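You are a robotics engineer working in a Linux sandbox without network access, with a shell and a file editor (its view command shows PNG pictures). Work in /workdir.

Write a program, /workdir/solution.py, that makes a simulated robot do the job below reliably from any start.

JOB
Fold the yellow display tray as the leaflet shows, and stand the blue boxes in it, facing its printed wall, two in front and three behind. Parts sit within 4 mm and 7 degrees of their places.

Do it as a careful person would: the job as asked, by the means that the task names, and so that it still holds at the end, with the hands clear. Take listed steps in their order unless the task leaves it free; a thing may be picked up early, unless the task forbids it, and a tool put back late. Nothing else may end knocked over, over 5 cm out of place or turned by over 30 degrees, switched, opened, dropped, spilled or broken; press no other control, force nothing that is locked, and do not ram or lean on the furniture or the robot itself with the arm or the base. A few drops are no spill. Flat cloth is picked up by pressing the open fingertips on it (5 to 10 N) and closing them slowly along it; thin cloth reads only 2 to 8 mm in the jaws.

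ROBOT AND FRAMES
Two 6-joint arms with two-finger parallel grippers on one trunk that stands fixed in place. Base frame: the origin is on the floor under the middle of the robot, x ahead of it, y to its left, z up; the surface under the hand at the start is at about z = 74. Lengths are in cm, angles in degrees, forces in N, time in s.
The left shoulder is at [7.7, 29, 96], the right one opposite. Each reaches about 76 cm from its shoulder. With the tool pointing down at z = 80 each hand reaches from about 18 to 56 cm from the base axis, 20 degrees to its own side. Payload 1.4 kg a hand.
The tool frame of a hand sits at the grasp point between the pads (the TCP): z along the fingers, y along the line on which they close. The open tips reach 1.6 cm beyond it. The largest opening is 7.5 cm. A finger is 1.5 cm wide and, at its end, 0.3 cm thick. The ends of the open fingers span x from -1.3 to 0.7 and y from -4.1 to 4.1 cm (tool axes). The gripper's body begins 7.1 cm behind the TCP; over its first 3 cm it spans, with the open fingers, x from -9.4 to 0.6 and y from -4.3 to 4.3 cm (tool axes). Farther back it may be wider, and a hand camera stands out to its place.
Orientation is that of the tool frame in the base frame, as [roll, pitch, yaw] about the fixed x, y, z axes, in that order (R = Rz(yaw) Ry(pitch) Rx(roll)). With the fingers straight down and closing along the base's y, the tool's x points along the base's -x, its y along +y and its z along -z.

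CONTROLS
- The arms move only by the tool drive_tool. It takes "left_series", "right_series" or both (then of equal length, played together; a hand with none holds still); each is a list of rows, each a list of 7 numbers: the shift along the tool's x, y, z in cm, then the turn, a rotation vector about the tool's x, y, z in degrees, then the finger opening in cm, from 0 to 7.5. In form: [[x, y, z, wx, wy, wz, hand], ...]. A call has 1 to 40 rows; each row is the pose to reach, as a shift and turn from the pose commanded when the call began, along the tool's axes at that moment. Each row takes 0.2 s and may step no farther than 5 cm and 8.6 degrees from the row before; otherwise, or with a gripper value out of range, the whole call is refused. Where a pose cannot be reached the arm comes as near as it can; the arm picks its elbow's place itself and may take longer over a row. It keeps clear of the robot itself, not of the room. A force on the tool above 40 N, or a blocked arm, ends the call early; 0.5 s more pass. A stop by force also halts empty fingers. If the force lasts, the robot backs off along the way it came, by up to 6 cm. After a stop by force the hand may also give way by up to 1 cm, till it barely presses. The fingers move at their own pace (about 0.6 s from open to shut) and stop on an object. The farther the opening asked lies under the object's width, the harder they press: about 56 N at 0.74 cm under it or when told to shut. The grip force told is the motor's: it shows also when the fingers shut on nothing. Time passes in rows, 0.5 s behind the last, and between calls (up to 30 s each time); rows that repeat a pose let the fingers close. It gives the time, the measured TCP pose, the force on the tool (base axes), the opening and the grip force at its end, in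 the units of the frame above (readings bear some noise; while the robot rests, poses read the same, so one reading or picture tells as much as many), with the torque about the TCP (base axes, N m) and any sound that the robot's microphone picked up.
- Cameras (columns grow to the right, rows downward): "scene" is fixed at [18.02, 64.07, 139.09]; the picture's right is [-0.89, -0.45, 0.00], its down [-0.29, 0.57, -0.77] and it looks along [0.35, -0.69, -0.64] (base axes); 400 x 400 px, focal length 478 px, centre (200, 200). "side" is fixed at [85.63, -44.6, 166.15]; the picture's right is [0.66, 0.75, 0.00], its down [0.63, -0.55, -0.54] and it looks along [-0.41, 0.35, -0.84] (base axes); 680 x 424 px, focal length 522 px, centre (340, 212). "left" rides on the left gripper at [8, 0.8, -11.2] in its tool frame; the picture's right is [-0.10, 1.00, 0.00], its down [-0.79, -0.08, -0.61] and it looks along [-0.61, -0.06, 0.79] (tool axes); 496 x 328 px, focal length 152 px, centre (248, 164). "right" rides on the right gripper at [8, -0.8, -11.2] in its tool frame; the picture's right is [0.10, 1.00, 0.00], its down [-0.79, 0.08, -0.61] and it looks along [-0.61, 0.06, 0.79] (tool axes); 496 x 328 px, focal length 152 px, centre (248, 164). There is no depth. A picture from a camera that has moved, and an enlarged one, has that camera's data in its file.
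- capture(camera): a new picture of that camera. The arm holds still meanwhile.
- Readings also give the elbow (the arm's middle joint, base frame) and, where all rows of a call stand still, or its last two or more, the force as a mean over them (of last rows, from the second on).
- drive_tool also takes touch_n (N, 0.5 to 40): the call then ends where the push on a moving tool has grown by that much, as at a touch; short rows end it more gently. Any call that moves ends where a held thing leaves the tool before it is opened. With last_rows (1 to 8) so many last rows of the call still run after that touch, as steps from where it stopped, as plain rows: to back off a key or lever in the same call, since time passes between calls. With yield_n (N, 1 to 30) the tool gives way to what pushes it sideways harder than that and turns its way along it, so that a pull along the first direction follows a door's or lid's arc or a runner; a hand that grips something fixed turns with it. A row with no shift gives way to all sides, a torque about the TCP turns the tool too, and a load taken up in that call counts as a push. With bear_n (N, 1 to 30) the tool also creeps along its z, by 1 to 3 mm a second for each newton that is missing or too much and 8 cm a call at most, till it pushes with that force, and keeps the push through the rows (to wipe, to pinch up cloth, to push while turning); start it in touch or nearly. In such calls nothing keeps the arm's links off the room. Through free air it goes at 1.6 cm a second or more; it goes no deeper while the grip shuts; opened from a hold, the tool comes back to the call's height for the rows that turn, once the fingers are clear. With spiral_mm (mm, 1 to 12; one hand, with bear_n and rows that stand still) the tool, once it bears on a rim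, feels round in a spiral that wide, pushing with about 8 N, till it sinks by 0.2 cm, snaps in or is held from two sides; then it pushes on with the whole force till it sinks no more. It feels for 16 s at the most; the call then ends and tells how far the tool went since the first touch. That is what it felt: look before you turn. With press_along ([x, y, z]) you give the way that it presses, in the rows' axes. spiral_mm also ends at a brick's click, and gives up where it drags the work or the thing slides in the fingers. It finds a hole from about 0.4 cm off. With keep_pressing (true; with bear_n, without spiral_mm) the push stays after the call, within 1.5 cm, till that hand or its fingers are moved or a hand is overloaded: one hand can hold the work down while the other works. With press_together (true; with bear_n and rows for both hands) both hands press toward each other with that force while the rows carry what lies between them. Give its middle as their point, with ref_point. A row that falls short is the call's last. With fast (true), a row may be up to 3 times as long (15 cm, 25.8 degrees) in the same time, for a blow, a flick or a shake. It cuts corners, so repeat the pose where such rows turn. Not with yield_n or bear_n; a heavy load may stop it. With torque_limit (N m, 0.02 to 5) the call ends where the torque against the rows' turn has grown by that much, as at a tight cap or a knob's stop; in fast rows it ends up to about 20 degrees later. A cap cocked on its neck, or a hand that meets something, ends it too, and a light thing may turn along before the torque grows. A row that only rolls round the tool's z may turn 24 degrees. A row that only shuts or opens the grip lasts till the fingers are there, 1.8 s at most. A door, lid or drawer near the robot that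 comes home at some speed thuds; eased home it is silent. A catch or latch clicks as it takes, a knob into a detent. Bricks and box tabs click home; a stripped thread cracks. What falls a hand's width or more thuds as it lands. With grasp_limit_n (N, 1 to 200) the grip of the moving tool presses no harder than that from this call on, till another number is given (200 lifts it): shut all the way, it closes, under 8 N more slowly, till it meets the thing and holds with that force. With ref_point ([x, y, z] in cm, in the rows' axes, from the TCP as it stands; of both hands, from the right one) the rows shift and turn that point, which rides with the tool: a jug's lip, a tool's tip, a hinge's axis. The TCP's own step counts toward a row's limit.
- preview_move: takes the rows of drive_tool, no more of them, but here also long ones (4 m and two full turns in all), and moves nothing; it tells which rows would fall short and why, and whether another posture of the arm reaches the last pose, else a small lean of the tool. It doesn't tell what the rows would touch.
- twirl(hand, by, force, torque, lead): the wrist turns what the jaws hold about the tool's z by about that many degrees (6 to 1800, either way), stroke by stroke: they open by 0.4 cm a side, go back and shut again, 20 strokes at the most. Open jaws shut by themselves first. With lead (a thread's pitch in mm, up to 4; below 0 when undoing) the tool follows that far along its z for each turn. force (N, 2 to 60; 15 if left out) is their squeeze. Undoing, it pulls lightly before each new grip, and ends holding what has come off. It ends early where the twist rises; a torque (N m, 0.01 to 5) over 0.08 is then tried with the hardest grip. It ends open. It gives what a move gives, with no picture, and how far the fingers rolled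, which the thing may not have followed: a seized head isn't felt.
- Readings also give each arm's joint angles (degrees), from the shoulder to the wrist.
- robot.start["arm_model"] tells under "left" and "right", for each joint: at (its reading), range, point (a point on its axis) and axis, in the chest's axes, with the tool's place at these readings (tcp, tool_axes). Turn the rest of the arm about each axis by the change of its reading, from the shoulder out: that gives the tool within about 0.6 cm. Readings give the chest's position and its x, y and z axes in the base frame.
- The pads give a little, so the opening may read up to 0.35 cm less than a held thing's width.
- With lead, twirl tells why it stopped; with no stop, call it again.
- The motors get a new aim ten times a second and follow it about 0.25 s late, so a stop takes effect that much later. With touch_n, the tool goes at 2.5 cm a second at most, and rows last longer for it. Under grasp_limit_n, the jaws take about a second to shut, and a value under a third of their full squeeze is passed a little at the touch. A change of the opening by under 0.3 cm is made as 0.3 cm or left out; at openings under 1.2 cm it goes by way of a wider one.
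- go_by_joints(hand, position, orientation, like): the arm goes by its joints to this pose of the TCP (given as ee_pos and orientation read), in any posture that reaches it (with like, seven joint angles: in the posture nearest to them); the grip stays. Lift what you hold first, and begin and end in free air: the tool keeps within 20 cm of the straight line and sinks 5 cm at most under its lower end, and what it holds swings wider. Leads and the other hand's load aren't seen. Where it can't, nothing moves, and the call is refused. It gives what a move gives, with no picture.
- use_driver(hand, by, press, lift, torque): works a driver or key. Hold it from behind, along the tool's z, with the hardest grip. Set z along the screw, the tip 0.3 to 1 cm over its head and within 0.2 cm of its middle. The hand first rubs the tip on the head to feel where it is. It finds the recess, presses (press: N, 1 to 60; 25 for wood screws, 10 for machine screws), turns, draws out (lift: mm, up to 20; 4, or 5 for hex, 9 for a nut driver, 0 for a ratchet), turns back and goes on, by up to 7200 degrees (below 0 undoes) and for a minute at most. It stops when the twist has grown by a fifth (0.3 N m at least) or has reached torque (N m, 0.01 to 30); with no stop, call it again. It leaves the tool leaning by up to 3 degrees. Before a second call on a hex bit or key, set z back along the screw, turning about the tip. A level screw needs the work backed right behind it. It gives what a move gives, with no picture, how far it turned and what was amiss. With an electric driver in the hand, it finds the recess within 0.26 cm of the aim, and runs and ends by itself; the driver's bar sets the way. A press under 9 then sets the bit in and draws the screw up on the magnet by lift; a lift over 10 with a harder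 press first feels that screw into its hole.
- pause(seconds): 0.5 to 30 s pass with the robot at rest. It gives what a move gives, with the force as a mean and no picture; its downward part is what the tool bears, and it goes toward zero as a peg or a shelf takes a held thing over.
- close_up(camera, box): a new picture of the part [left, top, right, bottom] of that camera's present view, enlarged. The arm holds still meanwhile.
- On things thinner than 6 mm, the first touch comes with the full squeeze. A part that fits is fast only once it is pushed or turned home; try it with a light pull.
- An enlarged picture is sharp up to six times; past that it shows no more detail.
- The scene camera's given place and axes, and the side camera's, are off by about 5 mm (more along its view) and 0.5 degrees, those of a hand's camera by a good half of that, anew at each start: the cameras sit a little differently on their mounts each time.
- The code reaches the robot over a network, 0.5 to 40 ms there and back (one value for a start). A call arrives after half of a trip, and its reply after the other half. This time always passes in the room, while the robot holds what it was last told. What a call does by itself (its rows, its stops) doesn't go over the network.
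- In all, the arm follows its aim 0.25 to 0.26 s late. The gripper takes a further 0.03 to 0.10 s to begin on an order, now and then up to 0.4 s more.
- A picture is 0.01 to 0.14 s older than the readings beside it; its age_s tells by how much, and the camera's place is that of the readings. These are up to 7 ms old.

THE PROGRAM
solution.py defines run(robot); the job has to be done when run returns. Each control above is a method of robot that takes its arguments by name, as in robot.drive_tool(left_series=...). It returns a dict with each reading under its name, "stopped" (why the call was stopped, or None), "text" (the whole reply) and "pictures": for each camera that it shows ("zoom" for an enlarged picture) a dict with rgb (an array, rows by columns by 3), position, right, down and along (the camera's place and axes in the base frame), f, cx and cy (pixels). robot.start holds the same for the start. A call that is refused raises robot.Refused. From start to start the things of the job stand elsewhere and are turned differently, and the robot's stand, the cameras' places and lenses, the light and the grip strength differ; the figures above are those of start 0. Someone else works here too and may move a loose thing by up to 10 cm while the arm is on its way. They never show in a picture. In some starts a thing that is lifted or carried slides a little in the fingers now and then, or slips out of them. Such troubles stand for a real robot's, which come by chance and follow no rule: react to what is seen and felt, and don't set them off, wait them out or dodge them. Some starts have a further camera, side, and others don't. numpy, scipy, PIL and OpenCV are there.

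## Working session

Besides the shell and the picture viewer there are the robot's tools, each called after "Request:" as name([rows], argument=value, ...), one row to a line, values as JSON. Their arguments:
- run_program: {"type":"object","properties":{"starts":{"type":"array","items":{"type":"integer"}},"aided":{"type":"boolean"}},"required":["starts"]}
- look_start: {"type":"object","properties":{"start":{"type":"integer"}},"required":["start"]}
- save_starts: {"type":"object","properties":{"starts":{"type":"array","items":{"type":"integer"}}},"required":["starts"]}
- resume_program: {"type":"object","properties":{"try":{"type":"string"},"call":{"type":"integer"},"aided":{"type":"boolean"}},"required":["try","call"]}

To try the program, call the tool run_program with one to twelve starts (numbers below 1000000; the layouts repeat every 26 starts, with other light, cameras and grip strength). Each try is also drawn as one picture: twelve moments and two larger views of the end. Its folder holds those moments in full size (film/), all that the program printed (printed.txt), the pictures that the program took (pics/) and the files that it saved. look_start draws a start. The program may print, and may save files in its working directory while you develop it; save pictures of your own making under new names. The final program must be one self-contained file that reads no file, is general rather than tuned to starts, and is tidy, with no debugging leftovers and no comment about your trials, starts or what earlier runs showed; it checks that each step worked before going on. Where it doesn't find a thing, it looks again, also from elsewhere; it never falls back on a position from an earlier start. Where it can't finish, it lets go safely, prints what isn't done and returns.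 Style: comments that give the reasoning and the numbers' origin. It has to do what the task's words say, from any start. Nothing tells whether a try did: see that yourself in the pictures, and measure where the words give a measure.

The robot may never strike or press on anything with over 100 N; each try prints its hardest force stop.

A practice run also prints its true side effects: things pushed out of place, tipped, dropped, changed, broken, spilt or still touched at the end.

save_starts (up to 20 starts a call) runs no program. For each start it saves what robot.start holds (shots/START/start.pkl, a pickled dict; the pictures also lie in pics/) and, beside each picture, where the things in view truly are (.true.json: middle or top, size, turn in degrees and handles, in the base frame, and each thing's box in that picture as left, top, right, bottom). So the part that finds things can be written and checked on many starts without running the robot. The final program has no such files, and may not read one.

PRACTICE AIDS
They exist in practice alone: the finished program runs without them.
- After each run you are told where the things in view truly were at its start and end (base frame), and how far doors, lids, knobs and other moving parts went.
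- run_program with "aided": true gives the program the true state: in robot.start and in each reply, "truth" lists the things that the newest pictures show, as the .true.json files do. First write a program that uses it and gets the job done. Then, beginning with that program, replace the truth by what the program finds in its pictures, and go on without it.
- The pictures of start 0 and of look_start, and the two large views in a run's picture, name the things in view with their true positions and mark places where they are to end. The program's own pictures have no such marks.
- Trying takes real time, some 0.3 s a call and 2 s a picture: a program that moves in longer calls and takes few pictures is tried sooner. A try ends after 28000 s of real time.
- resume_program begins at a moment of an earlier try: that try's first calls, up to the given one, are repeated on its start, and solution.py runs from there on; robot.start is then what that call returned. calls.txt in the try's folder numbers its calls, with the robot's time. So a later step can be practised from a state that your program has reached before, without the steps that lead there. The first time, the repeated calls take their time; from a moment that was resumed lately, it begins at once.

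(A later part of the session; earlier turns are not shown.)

```bash
cd /workdir && cat prog/p2.py
```

```text
# ---------------------------------------------------------------- seeing

HIDDEN, PLAIN, GREEN, YELLOW, BLUE = range(5)  # what a pixel shows; the table is green
# What lies within and beyond a thing's edge. Bar codes and glare make parts of a box plain.
EDGES = {YELLOW: [([YELLOW], [GREEN, PLAIN])],
         BLUE: [([BLUE], [PLAIN]), ([BLUE, PLAIN], [GREEN, YELLOW])]}

CELL = 0.5  # the table is mapped in cells this wide, as far as the arms reach
MAP = np.stack(np.meshgrid(np.arange(14, 82, CELL), np.arange(-62, 56, CELL), [TABLE_Z],
                           indexing="ij"), -1)[:, :, 0]


def cells(points):
    """The (column, row) of points in the table's map."""
    return (np.asarray(points)[..., 1::-1] - MAP[0, 0, 1::-1]) / CELL


def fill(shape, outlines):
    """A mask of the convex hulls of several sets of (column, row) points."""
    mask = np.zeros(shape[:2], np.uint8)
    for outline in outlines:
        hull = cv2.convexHull(np.round(np.clip(outline, -4000, 4000) * 16).astype(np.int32))
        cv2.fillConvexPoly(mask, hull, 1, shift=4)
    return mask


class View:
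    """A picture with its camera's true place, and each pixel sorted by its colour."""

    def __init__(self, picture, body, arm=None):
        self.rgb = picture["rgb"].astype(np.float32)
        self.f, self.centre = picture["f"], np.array([picture["cx"], picture["cy"]]) - 0.5
        self.origin = np.array(picture["position"], float)
        axes = np.stack([picture["right"], picture["down"], picture["along"]], 1)
        self.axes = Rotation.from_matrix(axes).as_matrix()
        self.arm = arm
        if arm:
            self.q, self.rounding = arm.q, arm.rounding
            self.mount = (arm.reading.R.T @ (self.origin - arm.reading.p),
                          arm.reading.R.T @ self.axes)
            self.place_camera()
        self.kind = self.sort_pixels(np.vstack([a.balls(a.q, a.width) for a in body.arms.values()]))

    def place_camera(self):
        self.hand, errors = self.arm.pose_at(self.q, self.rounding), self.arm.errors
        self.origin = self.hand.p + self.hand.R @ (self.mount[0] + errors[12:15])
        self.axes = self.hand.R @ from_rotvec(errors[15:18]) @ self.mount[1]

    def sort_pixels(self, robot_balls):
        """Colours are told by log(red / green) and log(blue / green), which shade leaves alone.
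        In white light the table has (-0.2, -0.11); that gives each camera's colour cast."""
        height, width = self.rgb.shape[:2]
        grid = np.stack(np.meshgrid(np.arange(1.5, width, 4), np.arange(1.5, height, 4)), -1)
        rays = np.dstack([(grid - self.centre) / self.f, np.ones(grid.shape[:2])]) @ self.axes.T
        rays /= np.linalg.norm(rays, axis=2, keepdims=True)
        to_ball = robot_balls[:, :3] - self.origin
        tangent = (to_ball ** 2).sum(1) - (robot_balls[:, 3] + 0.15) ** 2
        apart = tangent > 16  # all but the balls round this very camera
        robot = (rays @ to_ball[apart].T > np.sqrt(tangent[apart])).any(2)
        ground = self.origin + rays * (TABLE_Z - self.origin[2]) / np.minimum(rays[..., 2:], -1e-6)
        on_table = (np.abs(ground[..., :2] - [42, -8]) < [24, 36]).all(2) & ~robot
        robot, on_table = (cv2.resize(m.astype(np.float32), (width, height)) > 0.2
                           for m in (robot, on_table))

        smooth = cv2.GaussianBlur(self.rgb, (0, 0), 0.8) + 6
        red, blue = (np.log(smooth[..., i] / smooth[..., 1]) for i in (0, 2))
        table = on_table & (red < -0.08) & (np.abs(blue + 0.12) < 0.15)
        if table.sum() > 2000:
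            red -= np.median(red[table]) + 0.2
            blue -= np.median(blue[table]) + 0.11
        kind = np.full((height, width), PLAIN, np.uint8)
        kind[(red + blue < -0.17) & (red < -0.06) & (np.abs(blue + 0.15) < 0.17)] = GREEN
        kind[(blue < -0.45) & (red > -0.05)] = YELLOW
        kind[(blue > 0.15) & (blue - red > 0.47)] = BLUE
        kind[robot | (smooth.max(2) < 30)] = HIDDEN
        return kind

    def depth(self, points):
        return (points - self.origin) @ self.axes[:, 2]

    def pixels(self, points):
        seen = (points - self.origin) @ self.axes
        return self.centre + self.f * seen[..., :2] / np.maximum(seen[..., 2:], 0.01)

    def kind_at(self, pixels, kind=None):
        kind = self.kind if kind is None else kind
        u, v = np.moveaxis(np.round(pixels).astype(int), -1, 0)
        inside = (u >= 0) & (v >= 0) & (u < kind.shape[1]) & (v < kind.shape[0])
        return np.where(inside, kind[v * inside, u * inside], HIDDEN)

    def shadow(self, points):
        """Where the lines of sight through the points meet the table."""
        sight = points - self.origin
        return self.origin + sight * (TABLE_Z - self.origin[2]) / np.minimum(sight[..., 2:], -0.5)

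    def silhouette(self, parts):
        return fill(self.kind.shape, [self.pixels(p) for p in parts if self.depth(p).min() > 1])

    def outline(self, parts):
        """Points every 4 pixels along the outline of some convex parts: each as a mix of two
        corners (first, second, share), with its pixel and its outward normal."""
        found, first = [np.zeros((0, 7))], 0
        for part in parts:
            corner = self.pixels(part)
            hull = cv2.convexHull(corner.astype(np.float32), returnPoints=False)[:, 0]
            for a, b in zip(hull, np.roll(hull, -1)) if self.depth(part).min() > 1 else ():
                run = corner[b] - corner[a]
                length = np.linalg.norm(run) + 1e-9
                normal = np.array([run[1], -run[0]]) / length
                normal *= np.sign(normal @ (corner[a] - corner.mean(0)))
                share = np.arange(2.5, length - 2, max(4, length / 200))[:, None] / length
                one = np.ones_like(share)
                found.append(np.hstack([one * [first + a, first + b], share,
                                        corner[a] + share * run, one * normal]))
            first += len(part)
        found = np.vstack(found)
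        for side in (-3, 3):
            found = found[self.kind_at(found[:, 3:5] + side * found[:, 5:]) != HIDDEN]
        u, v = np.round(found[:, 3:5] + 3 * found[:, 5:]).astype(int).T
        found = found[self.silhouette(parts)[v, u] == 0]
        return (found[:, 0].astype(int), found[:, 1].astype(int), found[:, 2:3],
                found[:, 3:5], found[:, 5:])

    def edge_offsets(self, pixels, normals, colour, reach):
        """How far along each normal the colour ends, within reach pixels (else nan)."""
        steps = np.arange(-np.ceil(reach.max()) - 4, np.ceil(reach.max()) + 5)
        line = (pixels[:, None] + steps[:, None] * normals[:, None]).astype(np.float32)
        kind = self.kind_at(line)
        rgb = cv2.remap(self.rgb, line[..., 0], line[..., 1], cv2.INTER_LINEAR)
        ends = False
        for within, beyond in EDGES[colour]:
            inside, outside = np.isin(kind, within), np.isin(kind, beyond)
            ends |= (inside[:, 2:-6] & inside[:, 3:-5] & ~inside[:, 4:-4] & outside[:, 6:-2]
                     & outside[:, 7:-1] & (np.abs(steps[4:-4]) <= reach[:, None]))
        nearest = np.where(ends, np.abs(steps[4:-4]), np.inf).argmin(1)
        rgb = rgb[np.arange(len(rgb))[:, None], nearest[:, None] + np.arange(9)]
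        # Sum up the background's share of the pixels across the edge. It is measured square to
        # the thing's own colour, so that a dark cut edge counts with the thing.
        own, behind = rgb[:, :2].mean(1) + 1e-3, rgb[:, 7:].mean(1)
        probe = behind - own * ((own * behind).sum(1) / (own * own).sum(1))[:, None]
        share = (rgb[:, 2:7] * probe[:, None]).sum((1, 2)) / ((behind * probe).sum(1) + 1e-3)
        return np.where(ends.any(1), steps[nearest + 6] + 0.5 - np.clip(share, 0, 5), np.nan)


Fit = namedtuple("Fit", "x covariance matched share")


def fit(shape, guess, spread, views, colour, reach=1.5, above=None):
    """Move shape(x), a list of convex parts, onto the edges of a colour in the views.

    x starts at guess and is held there as firmly as spread says. Edges are sought within reach
    cm at first, then ever closer, and only those higher than above. The result tells how many
    outline points met an edge, and which share of the visible ones that is."""
    x = np.array(guess, float)
    prior = 1 / np.asarray(spread, float) ** 2
    for radius in reach * np.array([1, 1, 0.7, 0.45, 0.25, 0, 0]):
        parts = shape(x)
        corners = np.vstack(parts)
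        slopes = np.stack([np.vstack(shape(x + d)) - corners for d in 0.01 * np.eye(len(x))], -1)
        rows, tried = [np.zeros((0, len(x) + 2))], 0
        for view in views:
            a, b, t, pixels, normals = view.outline(parts)
            points = (1 - t) * corners[a] + t * corners[b]
            use = points[:, 2] > (-np.inf if above is None else TABLE_Z + above)
            if not use.any():
                continue
            depth = view.depth(points)
            span = np.maximum(radius * view.f / depth, 2.5)
            miss = view.edge_offsets(pixels, normals, colour, span)
            pull = np.c_[view.f * normals, -(normals * (pixels - view.centre)).sum(1)]
            moves = 100 * ((1 - t[..., None]) * slopes[a] + t[..., None] * slopes[b])
            J = np.einsum("ni,nik->nk", pull @ view.axes.T / depth[:, None], moves)
            rows.append(np.c_[J, miss, span][use & ~np.isnan(miss)])
            by_box = np.isnan(miss) & (view.kind_at(pixels + 3 * normals) == BLUE)
            tried += (use & ~by_box).sum()  # where a box is in the way, no edge can be asked for
        rows = np.vstack(rows)
        J, miss, span = rows[:, :-2], rows[:, -2], rows[:, -1]
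        step = np.zeros(len(x))
        for tolerance in (1, 0.5, 0.3, 0.3):  # stray edges lose their weight
            weight = 1 / (1 + ((miss - J @ step) / (tolerance * span)) ** 2) * 2.5 / span
            information = J.T @ (weight[:, None] * J) + np.diag(prior)
            step = np.linalg.solve(information, J.T @ (weight * miss) + prior * (guess - x))
        x = x + step
    matched = int((np.abs(miss - J @ step) < 1.5).sum())
    return Fit(x, np.linalg.inv(information), matched, matched / max(tried, 1))


# ---------------------------------------------------------------- the tray

def plate(outline):
    return np.array([(x, y, z) for x, y in outline for z in (0, CARD)], float)


def strip(x0, y0, x1, y1):
    return plate([(x0, -y0), (x0, y0), (x1, y1), (x1, -y1)])


def bend(points, axis, crease, angle):
    """Fold points up about a crease that lies across the given axis."""
    out, up = points[:, axis] - crease, points[:, 2] - CARD / 2
    points = points.copy()
    points[:, axis] = crease + out * cos(angle) - up * sin(angle)
    points[:, 2] = CARD / 2 + out * sin(angle) + up * cos(angle)
    return points


class Tray:
    """Where the tray lies and how far each crease is folded: x, y, yaw and twelve angles."""

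    WALLS = {-1: 3, 1: 4}                                       # places in that state, by sy,
    EARS = {(1, -1): 5, (1, 1): 6, (-1, -1): 7, (-1, 1): 8}     # by (sx, sy)
    ENDS = {1: [9, 10, 11], -1: [12, 13, 14]}                   # and by sx

    BASE = strip(-END_X[0], WALL_Y, END_X[0], WALL_Y)
    LONG_WALL = plate([(x, y) for x in (-EAR_X, EAR_X) for y in (WALL_Y, WALL_Y + WALL)])
    EAR = plate([(EAR_X, 7.25), (17.1, 7.25), (17.55, 7.75), (17.55, 10.45), (15, 11.8),
                 (EAR_X, 12.05)])
    END = [strip(END_X[0], 7.1, END_X[1], 7.1), strip(END_X[1], 6.7, END_X[2], 6.7),
           strip(END_X[2], 6.65, END_TIP, 6.25)]

    WORTH = np.array([0, -1, -1, 1, 0], np.float32)  # of covering a pixel, by its kind

    def __init__(self, state):
        self.state = np.r_[state, np.zeros(15 - len(state))]
        self.locked = np.zeros(15, bool)

    @property
    def yaw(self):
        return self.state[2]

    @property
    def R(self):
        return rot(Z, self.yaw)

    def point(self, local):
        return np.asarray(local, float) @ self.R.T + [*self.state[:2], TABLE_Z]

    def local(self, point):
        return (point - [*self.state[:2], TABLE_Z]) @ self.R

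    def pose(self, sx, local):
        """A pose given for the right hand in the tray's frame, for the hand on side sx."""
        turn = self.R * [sx, 1, 1]
        return Pose(self.point(local.p * [sx, 1, 1]), turn @ local.R * [1, sx, 1], local.gap,
                    np.r_[turn @ local.load[:3], sx * turn @ local.load[3:]])

    def end_parts(self, sx):
        """The outer wall, its top and the inner wall, in the tray's frame as if at its right."""
        parts = list(self.END)
        for i in (2, 1, 0):
            parts[i:] = [bend(p, 0, END_X[i], self.state[self.ENDS[sx][i]]) for p in parts[i:]]
        return parts

    def parts(self):
        parts = [self.BASE]
        for sy in SIDES:
            panels = [self.LONG_WALL] + [
                bend(self.EAR, 0, EAR_X, self.state[self.EARS[sx, sy]]) * [sx, 1, 1] for sx in SIDES]
            parts += [bend(p, 1, WALL_Y, self.state[self.WALLS[sy]]) * [1, sy, 1] for p in panels]
        parts += [p * [sx, 1, 1] for sx in SIDES for p in self.end_parts(sx)]
        R, middle = self.R, [*self.state[:2], TABLE_Z]
        return [p @ R.T + middle for p in parts]

    def search(self, views, turns):
        """Slide and turn the tray as it is folded to where it covers most yellow and least else."""
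        half = 70  # cells from the tray's middle to beyond its farthest shadow
        maps = [np.pad(self.WORTH[view.kind_at(view.pixels(MAP))], half) for view in views]
        best = (-np.inf,)
        for yaw in self.yaw + turns:
            parts = Tray(np.r_[self.state[:2], yaw, self.state[3:]]).parts()
            score = 0
            for view, seen in zip(views, maps):
                stamp = fill((2 * half + 1,) * 2,
                             [cells(view.shadow(p)) - cells(self.state[:2]) + half for p in parts])
                score = score + cv2.matchTemplate(seen, stamp.astype(np.float32), cv2.TM_CCORR)
            at = np.unravel_index(score.argmax(), score.shape)
            best = max(best, (score[at], *MAP[at][:2], yaw))
        self.state[:3] = best[1:]

    def follow(self, views, options=()):
        """Update the state from views; returns whether they show the tray well. options lists
        the creases that were just worked, each as (places in the state, likely angles)."""
        def cover(state):
            parts = Tray(state).parts()
            return sum(self.WORTH[view.kind[view.silhouette(parts) > 0]].sum() for view in views)

        elsewhere = Tray(self.state)
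        elsewhere.search(views, np.arange(-44, 45, 4))
        elsewhere.search(views, np.arange(-4, 5, 2))  # its shadow changes with its place
        spread = np.r_[2, 2, 6, np.where(self.locked, 0.1, 1.0)[3:]]
        fits = []
        for state in (self.state.copy(), elsewhere.state):
            for places, choices in options:
                trials = np.tile(state, (len(choices), 1))
                trials[:, places] = choices
                # The first choice is the expected one; another must win by 60 pixels.
                state = trials[np.argmax([cover(t) - 60 * (i > 0) for i, t in enumerate(trials)])]
                spread[places] = 8
            fits.append(fit(lambda x: Tray(x).parts(), state, spread, views, YELLOW))
        found = fits[1] if fits[1].matched > 1.1 * fits[0].matched else fits[0]
        if found.matched < 40 or found.share < 0.55:
            return False
        self.state = found.x
        return True


def blank_in_camera(view, tray):
    """The flat blank's place and axes in a view's camera frame, and a weight for their errors;
    None if the view does not show it well."""
    tray = Tray(tray.state[:3])
    tray.search([view], np.arange(-15, 16, 3))
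    middle, flat = tray.point((0, 0, 0)), tray.parts()
    found = fit(lambda x: [(p - middle) @ from_rotvec(x[3:]).T + middle + x[:3] for p in flat],
                np.zeros(6), [3, 3, 3, 6, 6, 6], [view], YELLOW, reach=3.5)
    if found.matched < 50 or found.share < 0.6:
        return None
    # Beyond the picture's own noise, the arm's model is good to about 0.5 mm and 0.1 degrees.
    covariance = found.covariance + np.diag([0.05] * 3 + [0.1] * 3) ** 2
    return (view.axes.T @ (middle + found.x[:3] - view.origin),
            view.axes.T @ from_rotvec(found.x[3:]) @ tray.R,
            np.linalg.inv(np.linalg.cholesky(covariance)))


def tip_pixel(views):
    """Where one hand's camera shows the shut fingers' end: the top of the wedge that stays dark
    while the background changes."""
    u, v = np.round(views[0].pixels(views[0].hand.p)).astype(int) - [14, 18]
    patch = np.percentile([view.rgb[v:v + 28, u:u + 29, 0] for view in views], 80, axis=0)
    bright, dark = np.median(patch), patch[-4:].min()
    finger = np.clip(2 * (bright - patch) / (bright - dark) - 0.5, 0, 1)
    widths = np.minimum.accumulate(finger.sum(1)[::-1])[::-1]
    row = np.interp(2.5, widths, np.arange(28))  # half of the 5 pixels that the end is wide
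    columns = finger[int(row):int(row) + 5].sum(0) + 1e-6
    return np.array([u + columns @ np.arange(29) / columns.sum(), v + row])


def calibrate(body, views, tray):
    """Find the errors of both arms that make all views agree on one blank lying on the table,
    and put the fingertips where their cameras see them. Returns whether the views agree."""
    arms = list(body.arms.values())
    sights = [(view, blank_in_camera(view, tray)) for view in views]
    sights = [(view, *sight) for view, sight in sights if sight]
    if min(sum(sight[0].arm is arm for sight in sights) for arm in arms) < 6:
        return False
    own_views = [[sight[0] for sight in sights if sight[0].arm is arm] for arm in arms]
    tips = [(own[0], tip_pixel(own)) for own in own_views]
    # The errors' likely sizes, from the robot's description.
    likely = np.tile([4] * 6 + [1.5] * 3 + [1, 1, 0.3] + [0.3] * 3 + [0.3] * 3, 2)

    def misses(x):
        for arm, errors in zip(arms, x[3:].reshape(2, -1)):
            arm.errors = errors.copy()
        out, blank = [], Tray(x[:3])
        for view, p, R, weight in sights:
            view.place_camera()
            out.append(weight @ np.r_[view.origin + view.axes @ p - blank.point((0, 0, 0)),
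                                      rotvec(view.axes @ R @ blank.R.T)])
        for view, pixel in tips:  # the edge that shows lies 0.4 cm toward the camera
            out.append((view.pixels(view.hand.p + 0.4 * view.hand.R[:, 0]) - pixel) / 0.5)
        return np.concatenate(out + [x[3:] / likely])

    start = np.concatenate([tray.state[:3]] + [arm.errors for arm in arms])
    x = least_squares(misses, least_squares(misses, start).x, loss="soft_l1", f_scale=2).x
    left = np.abs(misses(x)[:6 * len(sights)]).reshape(-1, 6).max(1)
    for view in views:
        view.place_camera()
    tray.state[:3] = x[:3]
    return (left > 5).sum() <= 1


# ---------------------------------------------------------------- the boxes

class Box:
    """A box's middle and axes: x along its printed faces, z toward its top."""

    CORNERS = np.array(list(itertools.product(SIDES, repeat=3)))
    INSIDE = np.array(list(itertools.product((-0.8, -0.3, 0.3, 0.8), repeat=3))) * BOX / 2
    POSTURES = (np.eye(3), rot(X, 90), rot(Y, 90))  # standing, on a face, on a narrow side

    def __init__(self, middle, R):
        self.middle, self.R = np.array(middle, float), R
        self.share = 0.0    # of its outline that met an edge when it was measured
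        self.read = False   # whether its print has told which way round it is

    @classmethod
    def resting(cls, spot, yaw, posture=POSTURES[0], floor=0.0):
        return cls([*spot[:2], TABLE_Z + floor + np.abs(posture[2]) @ BOX / 2],
                   rot(Z, yaw) @ posture)

    @property
    def yaw(self):
        return turn_between(Z, X, self.R[:, 0])

    @property
    def standing(self):
        return self.R[2, 2] > cos(12)

    def corners(self, margin=0.0):
        return self.middle + (self.CORNERS * (BOX / 2 + margin)) @ self.R.T

    def moved(self, x):
        return Box(self.middle + x[:3], from_rotvec(x[3:]) @ self.R)

    def distance(self, points):
        outside = np.abs((points - self.middle) @ self.R) - BOX / 2
        return np.linalg.norm(np.maximum(outside, 0), axis=-1)

    def blue_share(self, view):
        """How much of the box's volume shows blue in a view, and how much shows at all."""
        kinds = view.kind_at(view.pixels(self.middle + self.INSIDE @ self.R.T))
        return (kinds == BLUE).mean(), (kinds != HIDDEN).mean()

    def best_views(self, views):
        """The four nearest views that show most of it."""
        return sorted(views, key=lambda view: np.prod(self.blue_share(view)) ** 2
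                      / np.linalg.norm(view.origin - self.middle))[-4:]

    def measured(self, views, reach=1.5, above=None, lean=0.05):
        """This box moved onto its edges in the views, with the share of its outline that met
        one. It stays level on what it rests on, unless lean (degrees) frees it."""
        found = fit(lambda x: [self.moved(x).corners()], np.zeros(6),
                    [2, 2, lean / 10, lean, lean, 20], views, BLUE, reach, above)
        box = self.moved(found.x)
        sure = np.sqrt(np.diag(found.covariance))[:2].max() < 0.3 and found.matched >= 12
        box.share = found.share if sure else 0.0
        return box

    def face(self, view, points):
        """The whiteness of points given in the box's frame, nan where the robot hides them."""
        pixels = view.pixels(self.middle + points @ self.R.T).astype(np.float32)
        red = cv2.remap(view.rgb[..., 0], pixels[..., 0], pixels[..., 1], cv2.INTER_CUBIC)
        return np.where(view.kind_at(pixels) == HIDDEN, np.nan, red)

    def name_is_upright(self, view):
        """Whether the name on the top reads from the box's -y side; None if it can't be told.
        Its tall letters stand at both ends, so the line through its ink curves up there."""
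        x, y = np.meshgrid(np.arange(-2.3, 2.3, 0.04), np.arange(-0.8, 0.8, 0.04))
        ink = self.face(view, np.dstack([x, y, np.full_like(x, BOX[2] / 2)]))
        if np.isnan(ink).any():
            return None
        ink -= np.percentile(ink, 30, axis=0)
        ink = np.maximum(ink - 0.15 * ink.max(), 0)
        line = np.polyfit(x.ravel(), y.ravel(), 2, w=np.sqrt(ink.ravel()) + 1e-6)
        height = np.sqrt(np.average((y - np.polyval(line, x)) ** 2, weights=ink + 1e-9))
        return line[0] > 0 if 0.003 < abs(line[0]) < 0.02 and height < 0.18 else None


def box_near(spot, views):
    """The box that best fits the edges about a spot, in any turn; standing if that fits well."""
    views = Box.resting(spot, 0).best_views(views)
    best = None
    for posture in Box.POSTURES:
        fits = [Box.resting(spot, yaw, posture).measured(views, 2.0) for yaw in range(-180, 0, 30)]
        box = max(fits, key=lambda box: box.share)
        if best is None or box.share > best.share + 0.1:
            best = box
        if best.share > 0.8:
            break
    return best


def find_boxes(views, where, known, count):
    """Up to count boxes on the cells of the map named by where, other than the known ones.
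    Each view votes on the space over the table: a box's volume is blue from all sides."""
    worth = np.array([0, -0.2, -1.5, -1, 1], np.float32)  # by the pixel's kind; print is plain
    space = MAP + np.array([0.9, 2.7, 4.5, 6.2, 7.6])[:, None, None, None] * Z
    pixels = [view.pixels(space) for view in views]
    found, where = [], where.copy()
    for _ in range(count + 4):
        taken = [box.corners(0.4) for box in known + found]
        votes = sum(worth[view.kind_at(at, view.kind * (1 - view.silhouette(taken)))]
                    for view, at in zip(views, pixels))
        tall, low = (cv2.blur(layer.mean(0), (7, 7)) for layer in (votes, votes[:2]))
        score = np.maximum(tall, 0.7 * low) * where
        if len(found) == count or score.max() < 0.25:
            break
        spot = MAP[np.unravel_index(score.argmax(), score.shape)]
        where &= np.linalg.norm(MAP - spot, axis=-1) > 3
        box = box_near(spot, views)
        if box.share > 0.55 and all(other.distance(box.middle) > 1.5 for other in known + found):
            found.append(box)
    return found
```

```bash
cd /workdir && cat prog/p3.py
```

```text
# ---------------------------------------------------------------- the bench

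# Where the tray is folded: near enough for the wrists to roll over both long walls, far enough
# for the hand cameras to stay off the robot's stand.
HOME = np.array([38.5, -1.5, -94.0])
# What the hands sweep below a box's height while they fold, in the tray's frame.
ELBOW_ROOM = [strip(-24, 15.5, 24, 15.5), strip(-36, 7.5, 36, 7.5) + 4 * Y]
OVER_BOXES = TABLE_Z + 11.5  # fingertips this high pass over everything on the table

# Views for the right hand, mirrored for the left: x, distance from the middle, z, heading,
# tilt, roll. They move every joint widely, and the first three cover that side of the table.
LOOKS = [(36, 28, 92, 20, 0, 0), (49, 29, 91, 0, 15, 0), (47, 16, 88, 85, 5, -10),
         (44, 8, 86, 90, 10, -30), (40, 10, 93, 15, 10, 0), (37, 6, 86, 0, 32, 0),
         (40, 2, 86, -40, 10, 10), (39, 10, 86, 0, 5, 30), (40, 16, 86, 0, 8, -15)]


def cloud(parts):
    """Points all over some convex parts: along the lines between each two of their corners."""
    return np.vstack([np.linspace(part[a], part[b], 12).reshape(-1, 3) for part in parts
                      for a, b in [np.triu_indices(len(part), 1)]])


def distance_map(mask):
    """Each cell's distance from the nearest cell of a mask on the table's map."""
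    return CELL * cv2.distanceTransform((mask == 0).astype(np.uint8), cv2.DIST_L2, 5)


def footprint(parts):
    return fill(MAP.shape, [cells(part) for part in parts]) > 0


class Bench:
    """What is known of the table, the tray and the boxes, and the looks that keep it true."""

    def __init__(self, robot):
        self.body = Body(robot)
        self.arms = self.body.arms
        self.tray = Tray([*MAP.mean((0, 1))[:2], -90])
        self.boxes = []
        self.open = np.zeros(MAP.shape[:2], bool)  # where bare table or the flat blank was seen

    def rise(self, *arms):
        """Take the push off, then go straight up. A loaded arm is a bent spring: let go of what
        it leans on, it would strike the table."""
        self.body.move({arm: [arm.now._replace(gap=arm.aim.gap)] for arm in arms})
        for arm in arms:
            up = arm.aim.raised(max(0, OVER_BOXES - arm.aim.p[2]))
            inward = (arm.chain.points[0] - up.p) * [1, 1, 0]
            ways = [up._replace(p=up.p + share * inward) for share in (0, 0.05, 0.1, -0.05, 0.2)]
            way = next((pose for pose in ways if arm.reaches(pose, room=0.5)), up)
            if up.p[2] > arm.aim.p[2] + 0.5:
                self.body.move({arm: [way]}, step=2.0)

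    def park(self, *arms):
        goals = {arm: Pose(np.array([30.0, -38 * arm.sx, 92]), facing(0)) for arm in arms}
        goals = {arm: goal for arm, goal in goals.items() if np.linalg.norm(arm.aim.p - goal.p) > 2}
        low = [arm for arm in goals if arm.aim.p[2] < OVER_BOXES - 0.5]
        if low:
            self.rise(*low)
        if goals:
            self.body.travel(goals)

    def reach_over(self, arm, pose):
        """Go to a pose in free air, with the other arm out of the way."""
        self.park(self.arms[-arm.sx])
        if arm.aim.p[2] < min(OVER_BOXES, pose.p[2]) - 1.5:
            self.rise(arm)
        self.body.travel({arm: pose})

    def tour(self, looks):
        views = []
        for sx, arm in self.arms.items():
            for x, out, z, heading, tilt, roll in looks:
                pose = Pose(np.array([x, -sx * out, z], float), facing(sx * heading, tilt, sx * roll))
                if arm.reaches(pose):
                    self.reach_over(arm, pose)
                    views.append(self.body.look(arm))
        return views

    def survey(self):
        """Calibrate the arms on the blank, map the table and find the boxes."""
        self.park(*self.arms.values())
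        for _ in range(3):  # the views disagree if the blank is moved meanwhile
            views = self.tour(LOOKS)
            self.tray = Tray([*MAP.mean((0, 1))[:2], -90])
            self.tray.search(views[1::3], np.arange(-90, 90, 5))
            if calibrate(self.body, views, self.tray):
                break
            for arm in self.arms.values():
                arm.errors = np.zeros(18)
        else:
            raise Trouble("the flat blank was not found")
        for arm in self.arms.values():
            arm.aim = arm.pose_at(arm.aim_q)
        self.open = sum(np.isin(view.kind_at(view.pixels(MAP)), GREEN) for view in views) >= 2
        self.open |= footprint(self.tray.parts())
        self.open = cv2.morphologyEx(self.open.astype(np.uint8), cv2.MORPH_CLOSE,
                                     np.ones((25, 25), np.uint8)) > 0  # fills in behind boxes
        self.count_boxes(views)

    def count_boxes(self, views=None):
        """Find all five boxes; those that are still where they were keep what is known of them."""
        for looks in (LOOKS[:3], LOOKS[3:], LOOKS):
            views = views or self.tour(looks)
            self.see_tray(views[2::3])
            kept = []
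            for box in self.boxes:
                blue, seen = np.sum([box.blue_share(view) for view in box.best_views(views)], 0)
                if blue > 0.7 * seen > 0:
                    kept.append(box)
            self.boxes = kept + find_boxes(views, self.open, kept, len(PLACES) - len(kept))
            if len(self.boxes) == len(PLACES):
                return
            views = None
        raise Trouble(f"only {len(self.boxes)} boxes were found")

    def see_tray(self, views, options=()):
        """Follow the tray in these views, or else look for it from elsewhere."""
        if not (self.tray.follow(views, options) or self.tray.follow(self.tour(LOOKS[2:5:2]), options)):
            raise Trouble("the tray was lost from sight")

    def floor_under(self, point):
        return CARD if (np.abs(self.tray.local(point)[:2]) < [END_X[0], WALL_Y]).all() else 0.0

    def place(self, index):
        return Box.resting(self.tray.point((*PLACES[index], 0)), self.tray.yaw, floor=CARD)


# ---------------------------------------------------------------- moving boxes

class Grasp(namedtuple("Grasp", "arm p R width")):
    """A hand's pose in a box's frame, and the box's width between the jaws."""

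    def on(self, box, gap=0.0):
        return Pose(box.middle + box.R @ self.p, box.R @ self.R, gap)

    def holding(self, hand):
        R = hand.R @ self.R.T
        return Box(hand.p - R @ self.p, R)


class Porter:
    """Plans and makes the moves of boxes."""

    GRIP = 10.0   # N: holds the 110 g many times over and spares the carton
    WEIGHT = 1.1  # N

    def __init__(self, bench):
        self.bench, self.body = bench, bench.body

    def obstacles(self, box):
        others = [other.corners() for other in self.bench.boxes if other is not box]
        points = cloud(self.bench.tray.parts() + others)
        return points[points[:, 2] > TABLE_Z + 0.6]

    def opening(self, grasp, box):
        """In the tray the rows stand 2.5 cm apart, which leaves the fingers little room."""
        return min(7.5, grasp.width + (1.1 if self.bench.floor_under(box.middle) else 2.2))

    @staticmethod
    def has_room(arm, pose, obstacles):
        balls = hand_balls(pose)
        return ((balls[:, 2] - balls[:, 3]).min() > TABLE_Z + 0.2
                and balls[:, 0].min() > 21  # nearer than this, the robot stops for its own stand
                and arm.reaches(pose)
                and (cdist(balls[:, :3], obstacles).min(1) - balls[:, 3]).min() > 0.1)

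    def grasps(self, box, obstacles):
        """The ways to take a box 1.8 cm under its top, the most upright first. Leaning the
        fingers about the jaws' line gains reach, and lets a fallen box be stood up."""
        found = []
        for tilt in (0, 15, 30, 42, 52) if box.standing else (60, 70, 90, 45, 30, 105, 120, 15, 135):
            for turn, arm in itertools.product((0, 180, 90, 270), self.bench.arms.values()):
                R = facing(turn, tilt)
                grasp = Grasp(arm, (BOX[2] / 2 - 1.8) * Z + R[:, 2], R, BOX[0 if turn % 180 else 1])
                pose = grasp.on(box, self.opening(grasp, box))
                if self.has_room(arm, pose, obstacles) and arm.reaches(self.over(pose)):
                    found.append(grasp)
        return found

    @staticmethod
    def over(pose):
        return pose.raised(max(4, OVER_BOXES - pose.p[2]))

    def route(self, grasp, box, goal, obstacles):
        """The hand's poses from over a box to over its goal, as low as the way allows, or None."""
        arm, start, end = grasp.arm, grasp.on(box), grasp.on(goal)
        if not (self.has_room(arm, grasp.on(goal, self.opening(grasp, goal)), obstacles)
                and arm.reaches(self.over(end))):
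            return None

        def heading(pose):  # counted from the arm's own direction, as the last joint's stops are
            radial = turn_between(Z, X, pose.p - arm.chain.points[0])
            return radial + wrap(turn_between(Z, Y, pose.R[:, 1]) - radial)

        turn = heading(end) - heading(start)
        unturned = end._replace(R=rot(Z, -turn) @ end.R)
        level = [start.toward(unturned, t) for t in np.linspace(0, 1, 13)]
        level = [pose._replace(R=rot(Z, turn * i / 12) @ pose.R, load=np.r_[self.WEIGHT * Z, 0, 0, 0])
                 for i, pose in enumerate(level)]
        for lift in (1.5 if box.standing else 3.5, 7.0, 9.7):  # over the blank, a wall, a box
            way = [pose.raised(lift) for pose in level]
            if all(grasp.holding(pose).distance(obstacles).min() > 0.9
                   and self.has_room(arm, pose, obstacles) for pose in way):
                return way
        return None

    def plan(self, box, goals):
        """The first of the goals that the box can be carried to, with the grasp for it."""
        obstacles = self.obstacles(box)
        grasps = self.grasps(box, obstacles)
        for goal in goals if grasps else ():
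            for grasp in grasps:
                fits = grasp.width == BOX[1] or not self.bench.floor_under(goal.middle)
                if fits and self.route(grasp, box, goal, obstacles):
                    return grasp, goal
        return None

    def spots(self, box, keep_out):
        """Free spots on the table, the nearest first, and those last that would hinder folding."""
        bench = self.bench
        others = footprint([other.corners() for other in bench.boxes if other is not box])
        edge = distance_map(~bench.open)
        free = ((edge > 4.5) & (np.roll(edge, -10, 0) > 4.5)  # the hand overhangs toward the leaflet
                & (distance_map(others) > 6)
                & (distance_map(keep_out | footprint(bench.tray.parts())) > 4.2))
        hinders = distance_map(footprint([Tray(HOME).point(part) for part in ELBOW_ROOM])) < 3.5
        cost = np.linalg.norm(MAP - box.middle, axis=-1) + 40 * hinders * (not bench.tray.locked[3])
        spots, cost = MAP[::3, ::3][free[::3, ::3]], cost[::3, ::3][free[::3, ::3]]
        return spots[np.argsort(cost)]

    def waiting_places(self, box, keep_out):
        """Places from which one hand can later take the box straight into the tray."""
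        obstacles = self.obstacles(box)
        for spot in self.spots(box, keep_out)[:250]:
            arm = self.bench.arms[1 if spot[1] < HOME[1] else -1]
            radial = turn_between(Z, X, spot - arm.chain.points[0])
            for heading in radial + arm.sx * np.array([0, 30, -30, 60, -60, 90]):
                hands = (Pose(spot + 5.5 * Z, facing(heading, tilt), 6) for tilt in (0, 15, 30))
                if any(self.has_room(arm, hand, obstacles) and arm.reaches(hand.raised(10.5), room=8)
                       for hand in hands):
                    yield Box.resting(spot, heading + 90 + 90 * arm.sx)

    def lying_places(self, box, keep_out):
        """Places near an arm, with the top pointing away, from which a fallen box can be stood up."""
        up = np.eye(3)[np.abs(box.R[2, :2]).argmax()]
        up *= np.sign(box.R[2] @ up)
        for spot, arm in itertools.product(self.spots(box, keep_out), self.bench.arms.values()):
            out = (spot - arm.chain.points[0]) * [1, 1, 0]
            if 27 < np.linalg.norm(out) < 39 and np.linalg.norm(spot - box.middle) > 4:
                yield Box.resting(spot, turn_between(Z, X, out), np.array([Z, np.cross(up, Z), up]))

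    def measure(self, box, view):
        """Update a box from a near view; returns whether it is there."""
        inside = self.bench.floor_under(box.middle)
        # The tray's walls hide what is lower than they are.
        seen = box.measured([view], 1.2, WALL + 0.5 if inside and box.standing else None)
        if seen.share < 0.55:
            return False
        box.middle, box.R = seen.middle, seen.R
        upright = box.name_is_upright(view) if box.standing and not box.read else None
        if upright is not None:
            box.read, box.R = True, box.R @ rot(Z, 0 if upright else 180)
        return True

    def approach(self, box, goals):
        """Hover over a box until a look from there confirms the plan for it."""
        for _ in range(5):
            plan = self.plan(box, goals())
            if not plan:
                return None
            arm = plan[0].arm
            hover = self.over(plan[0].on(box, 7.5))
            self.bench.reach_over(arm, hover)
            before = Box(box.middle, box.R)
            if not self.measure(box, self.body.look(arm)):
                raise Trouble("a box is not where it was")
            if np.abs(box.corners() - before.corners()).max() < 1.0:
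                return plan
        raise Trouble("a box could not be measured")

    def lower(self, arm, pose):
        """Go down to a pose, taking out on the last centimetre what the arm is off sideways."""
        self.body.move({arm: [pose.raised(0.9)]}, step=1.0)
        off = arm.aim.p - arm.now.p
        if off[2] < -0.7 or np.linalg.norm(off[:2]) > 0.9:
            raise Trouble("something is in the hand's way")
        self.body.move({arm: [pose._replace(p=pose.p + off * [0.8, 0.8, 0])]}, step=0.4)

    def carry(self, box, goals):
        """Take a box to the first of goals() that can be reached; returns whether there was one."""
        plan = self.approach(box, goals)
        if not plan:
            return False
        (grasp, goal), body, obstacles = plan, self.body, self.obstacles(box)
        arm, way = grasp.arm, self.route(grasp, box, goal, obstacles)
        if not way:
            return False
        pose = grasp.on(box, self.opening(grasp, box))
        body.move({arm: [pose.raised(4)] * 2}, step=2.0)
        self.lower(arm, pose)
        body.move({arm: [arm.aim._replace(gap=0.0)] * 6}, grip=self.GRIP)
        self.check_hold(grasp)
        body.move({arm: way[:1]}, step=1.5)
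        body.move({arm: way[1:] + way[-1:]}, step=2.5, turn=8.0)
        self.check_hold(grasp)
        view = body.look(arm)
        if self.bench.floor_under(goal.middle):
            if not self.bench.tray.follow([view]):
                raise Trouble("the tray is not where it was")
            goal = next(iter(goals()))
        grasp = self.as_held(grasp, view)
        pose = grasp.on(goal)._replace(load=way[-1].load)
        body.move({arm: [pose.raised(way[-1].p[2] - plan[0].on(goal).p[2])]})
        self.lower(arm, pose.raised(-0.1))
        self.check_hold(grasp)
        self.release(arm, self.opening(grasp, goal))
        box.middle, box.R = goal.middle, goal.R
        view = body.look(arm)
        if self.bench.floor_under(goal.middle):
            self.bench.see_tray([view])
        if not self.measure(box, view):
            raise Trouble("a box did not stay where it was put")
        return True

    @staticmethod
    def check_hold(grasp):
        if not -0.6 < grasp.arm.width - grasp.width < 0.5:
            raise Trouble("a box is not in the jaws")

    @staticmethod
    def as_held(grasp, view):
        """The grasp as the hand's camera shows it: a box may slide and turn between the pads."""
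        hand, box = view.hand, grasp.holding(view.hand)

        def slid(x):
            turn = rot(hand.R[:, 1], x[2])
            return Box(hand.p + turn @ (box.middle - hand.p) + hand.R @ [x[0], 0, x[1]], turn @ box.R)

        found = fit(lambda x: [slid(x).corners()], np.zeros(3), [0.3, 0.2, 3], [view], BLUE)
        seen = slid(found.x)
        if found.share < 0.6 or np.abs(seen.corners() - box.corners()).max() < 0.3:
            return grasp
        return grasp._replace(p=seen.R.T @ (hand.p - seen.middle), R=seen.R.T @ hand.R)

    def release(self, arm, opening):
        pose = Pose(arm.aim.p, arm.aim.R, opening)
        self.body.move({arm: [pose._replace(gap=0.0)] + [pose] * 3 + [pose.raised(3.5)]
                        + [self.over(pose)._replace(gap=7.5)] * 3})

    def set_aside(self, box, keep_out):
        if not (self.carry(box, lambda: self.waiting_places(box, keep_out))
                or not box.standing and self.carry(box, lambda: self.lying_places(box, keep_out))):
            raise Trouble("a box cannot be moved from where it is")

    def clear(self, keep_out):
        """Set aside every box that stands on these cells of the map."""
        for _ in range(2 * len(PLACES)):
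            boxes = [box for box in self.bench.boxes if (footprint([box.corners()]) & keep_out).any()]
            if not boxes:
                return
            self.set_aside(max(boxes, key=lambda box: (bool(self.grasps(box, self.obstacles(box))),
                                                       box.middle[0])), keep_out)
        raise Trouble("boxes remain in the way")
```

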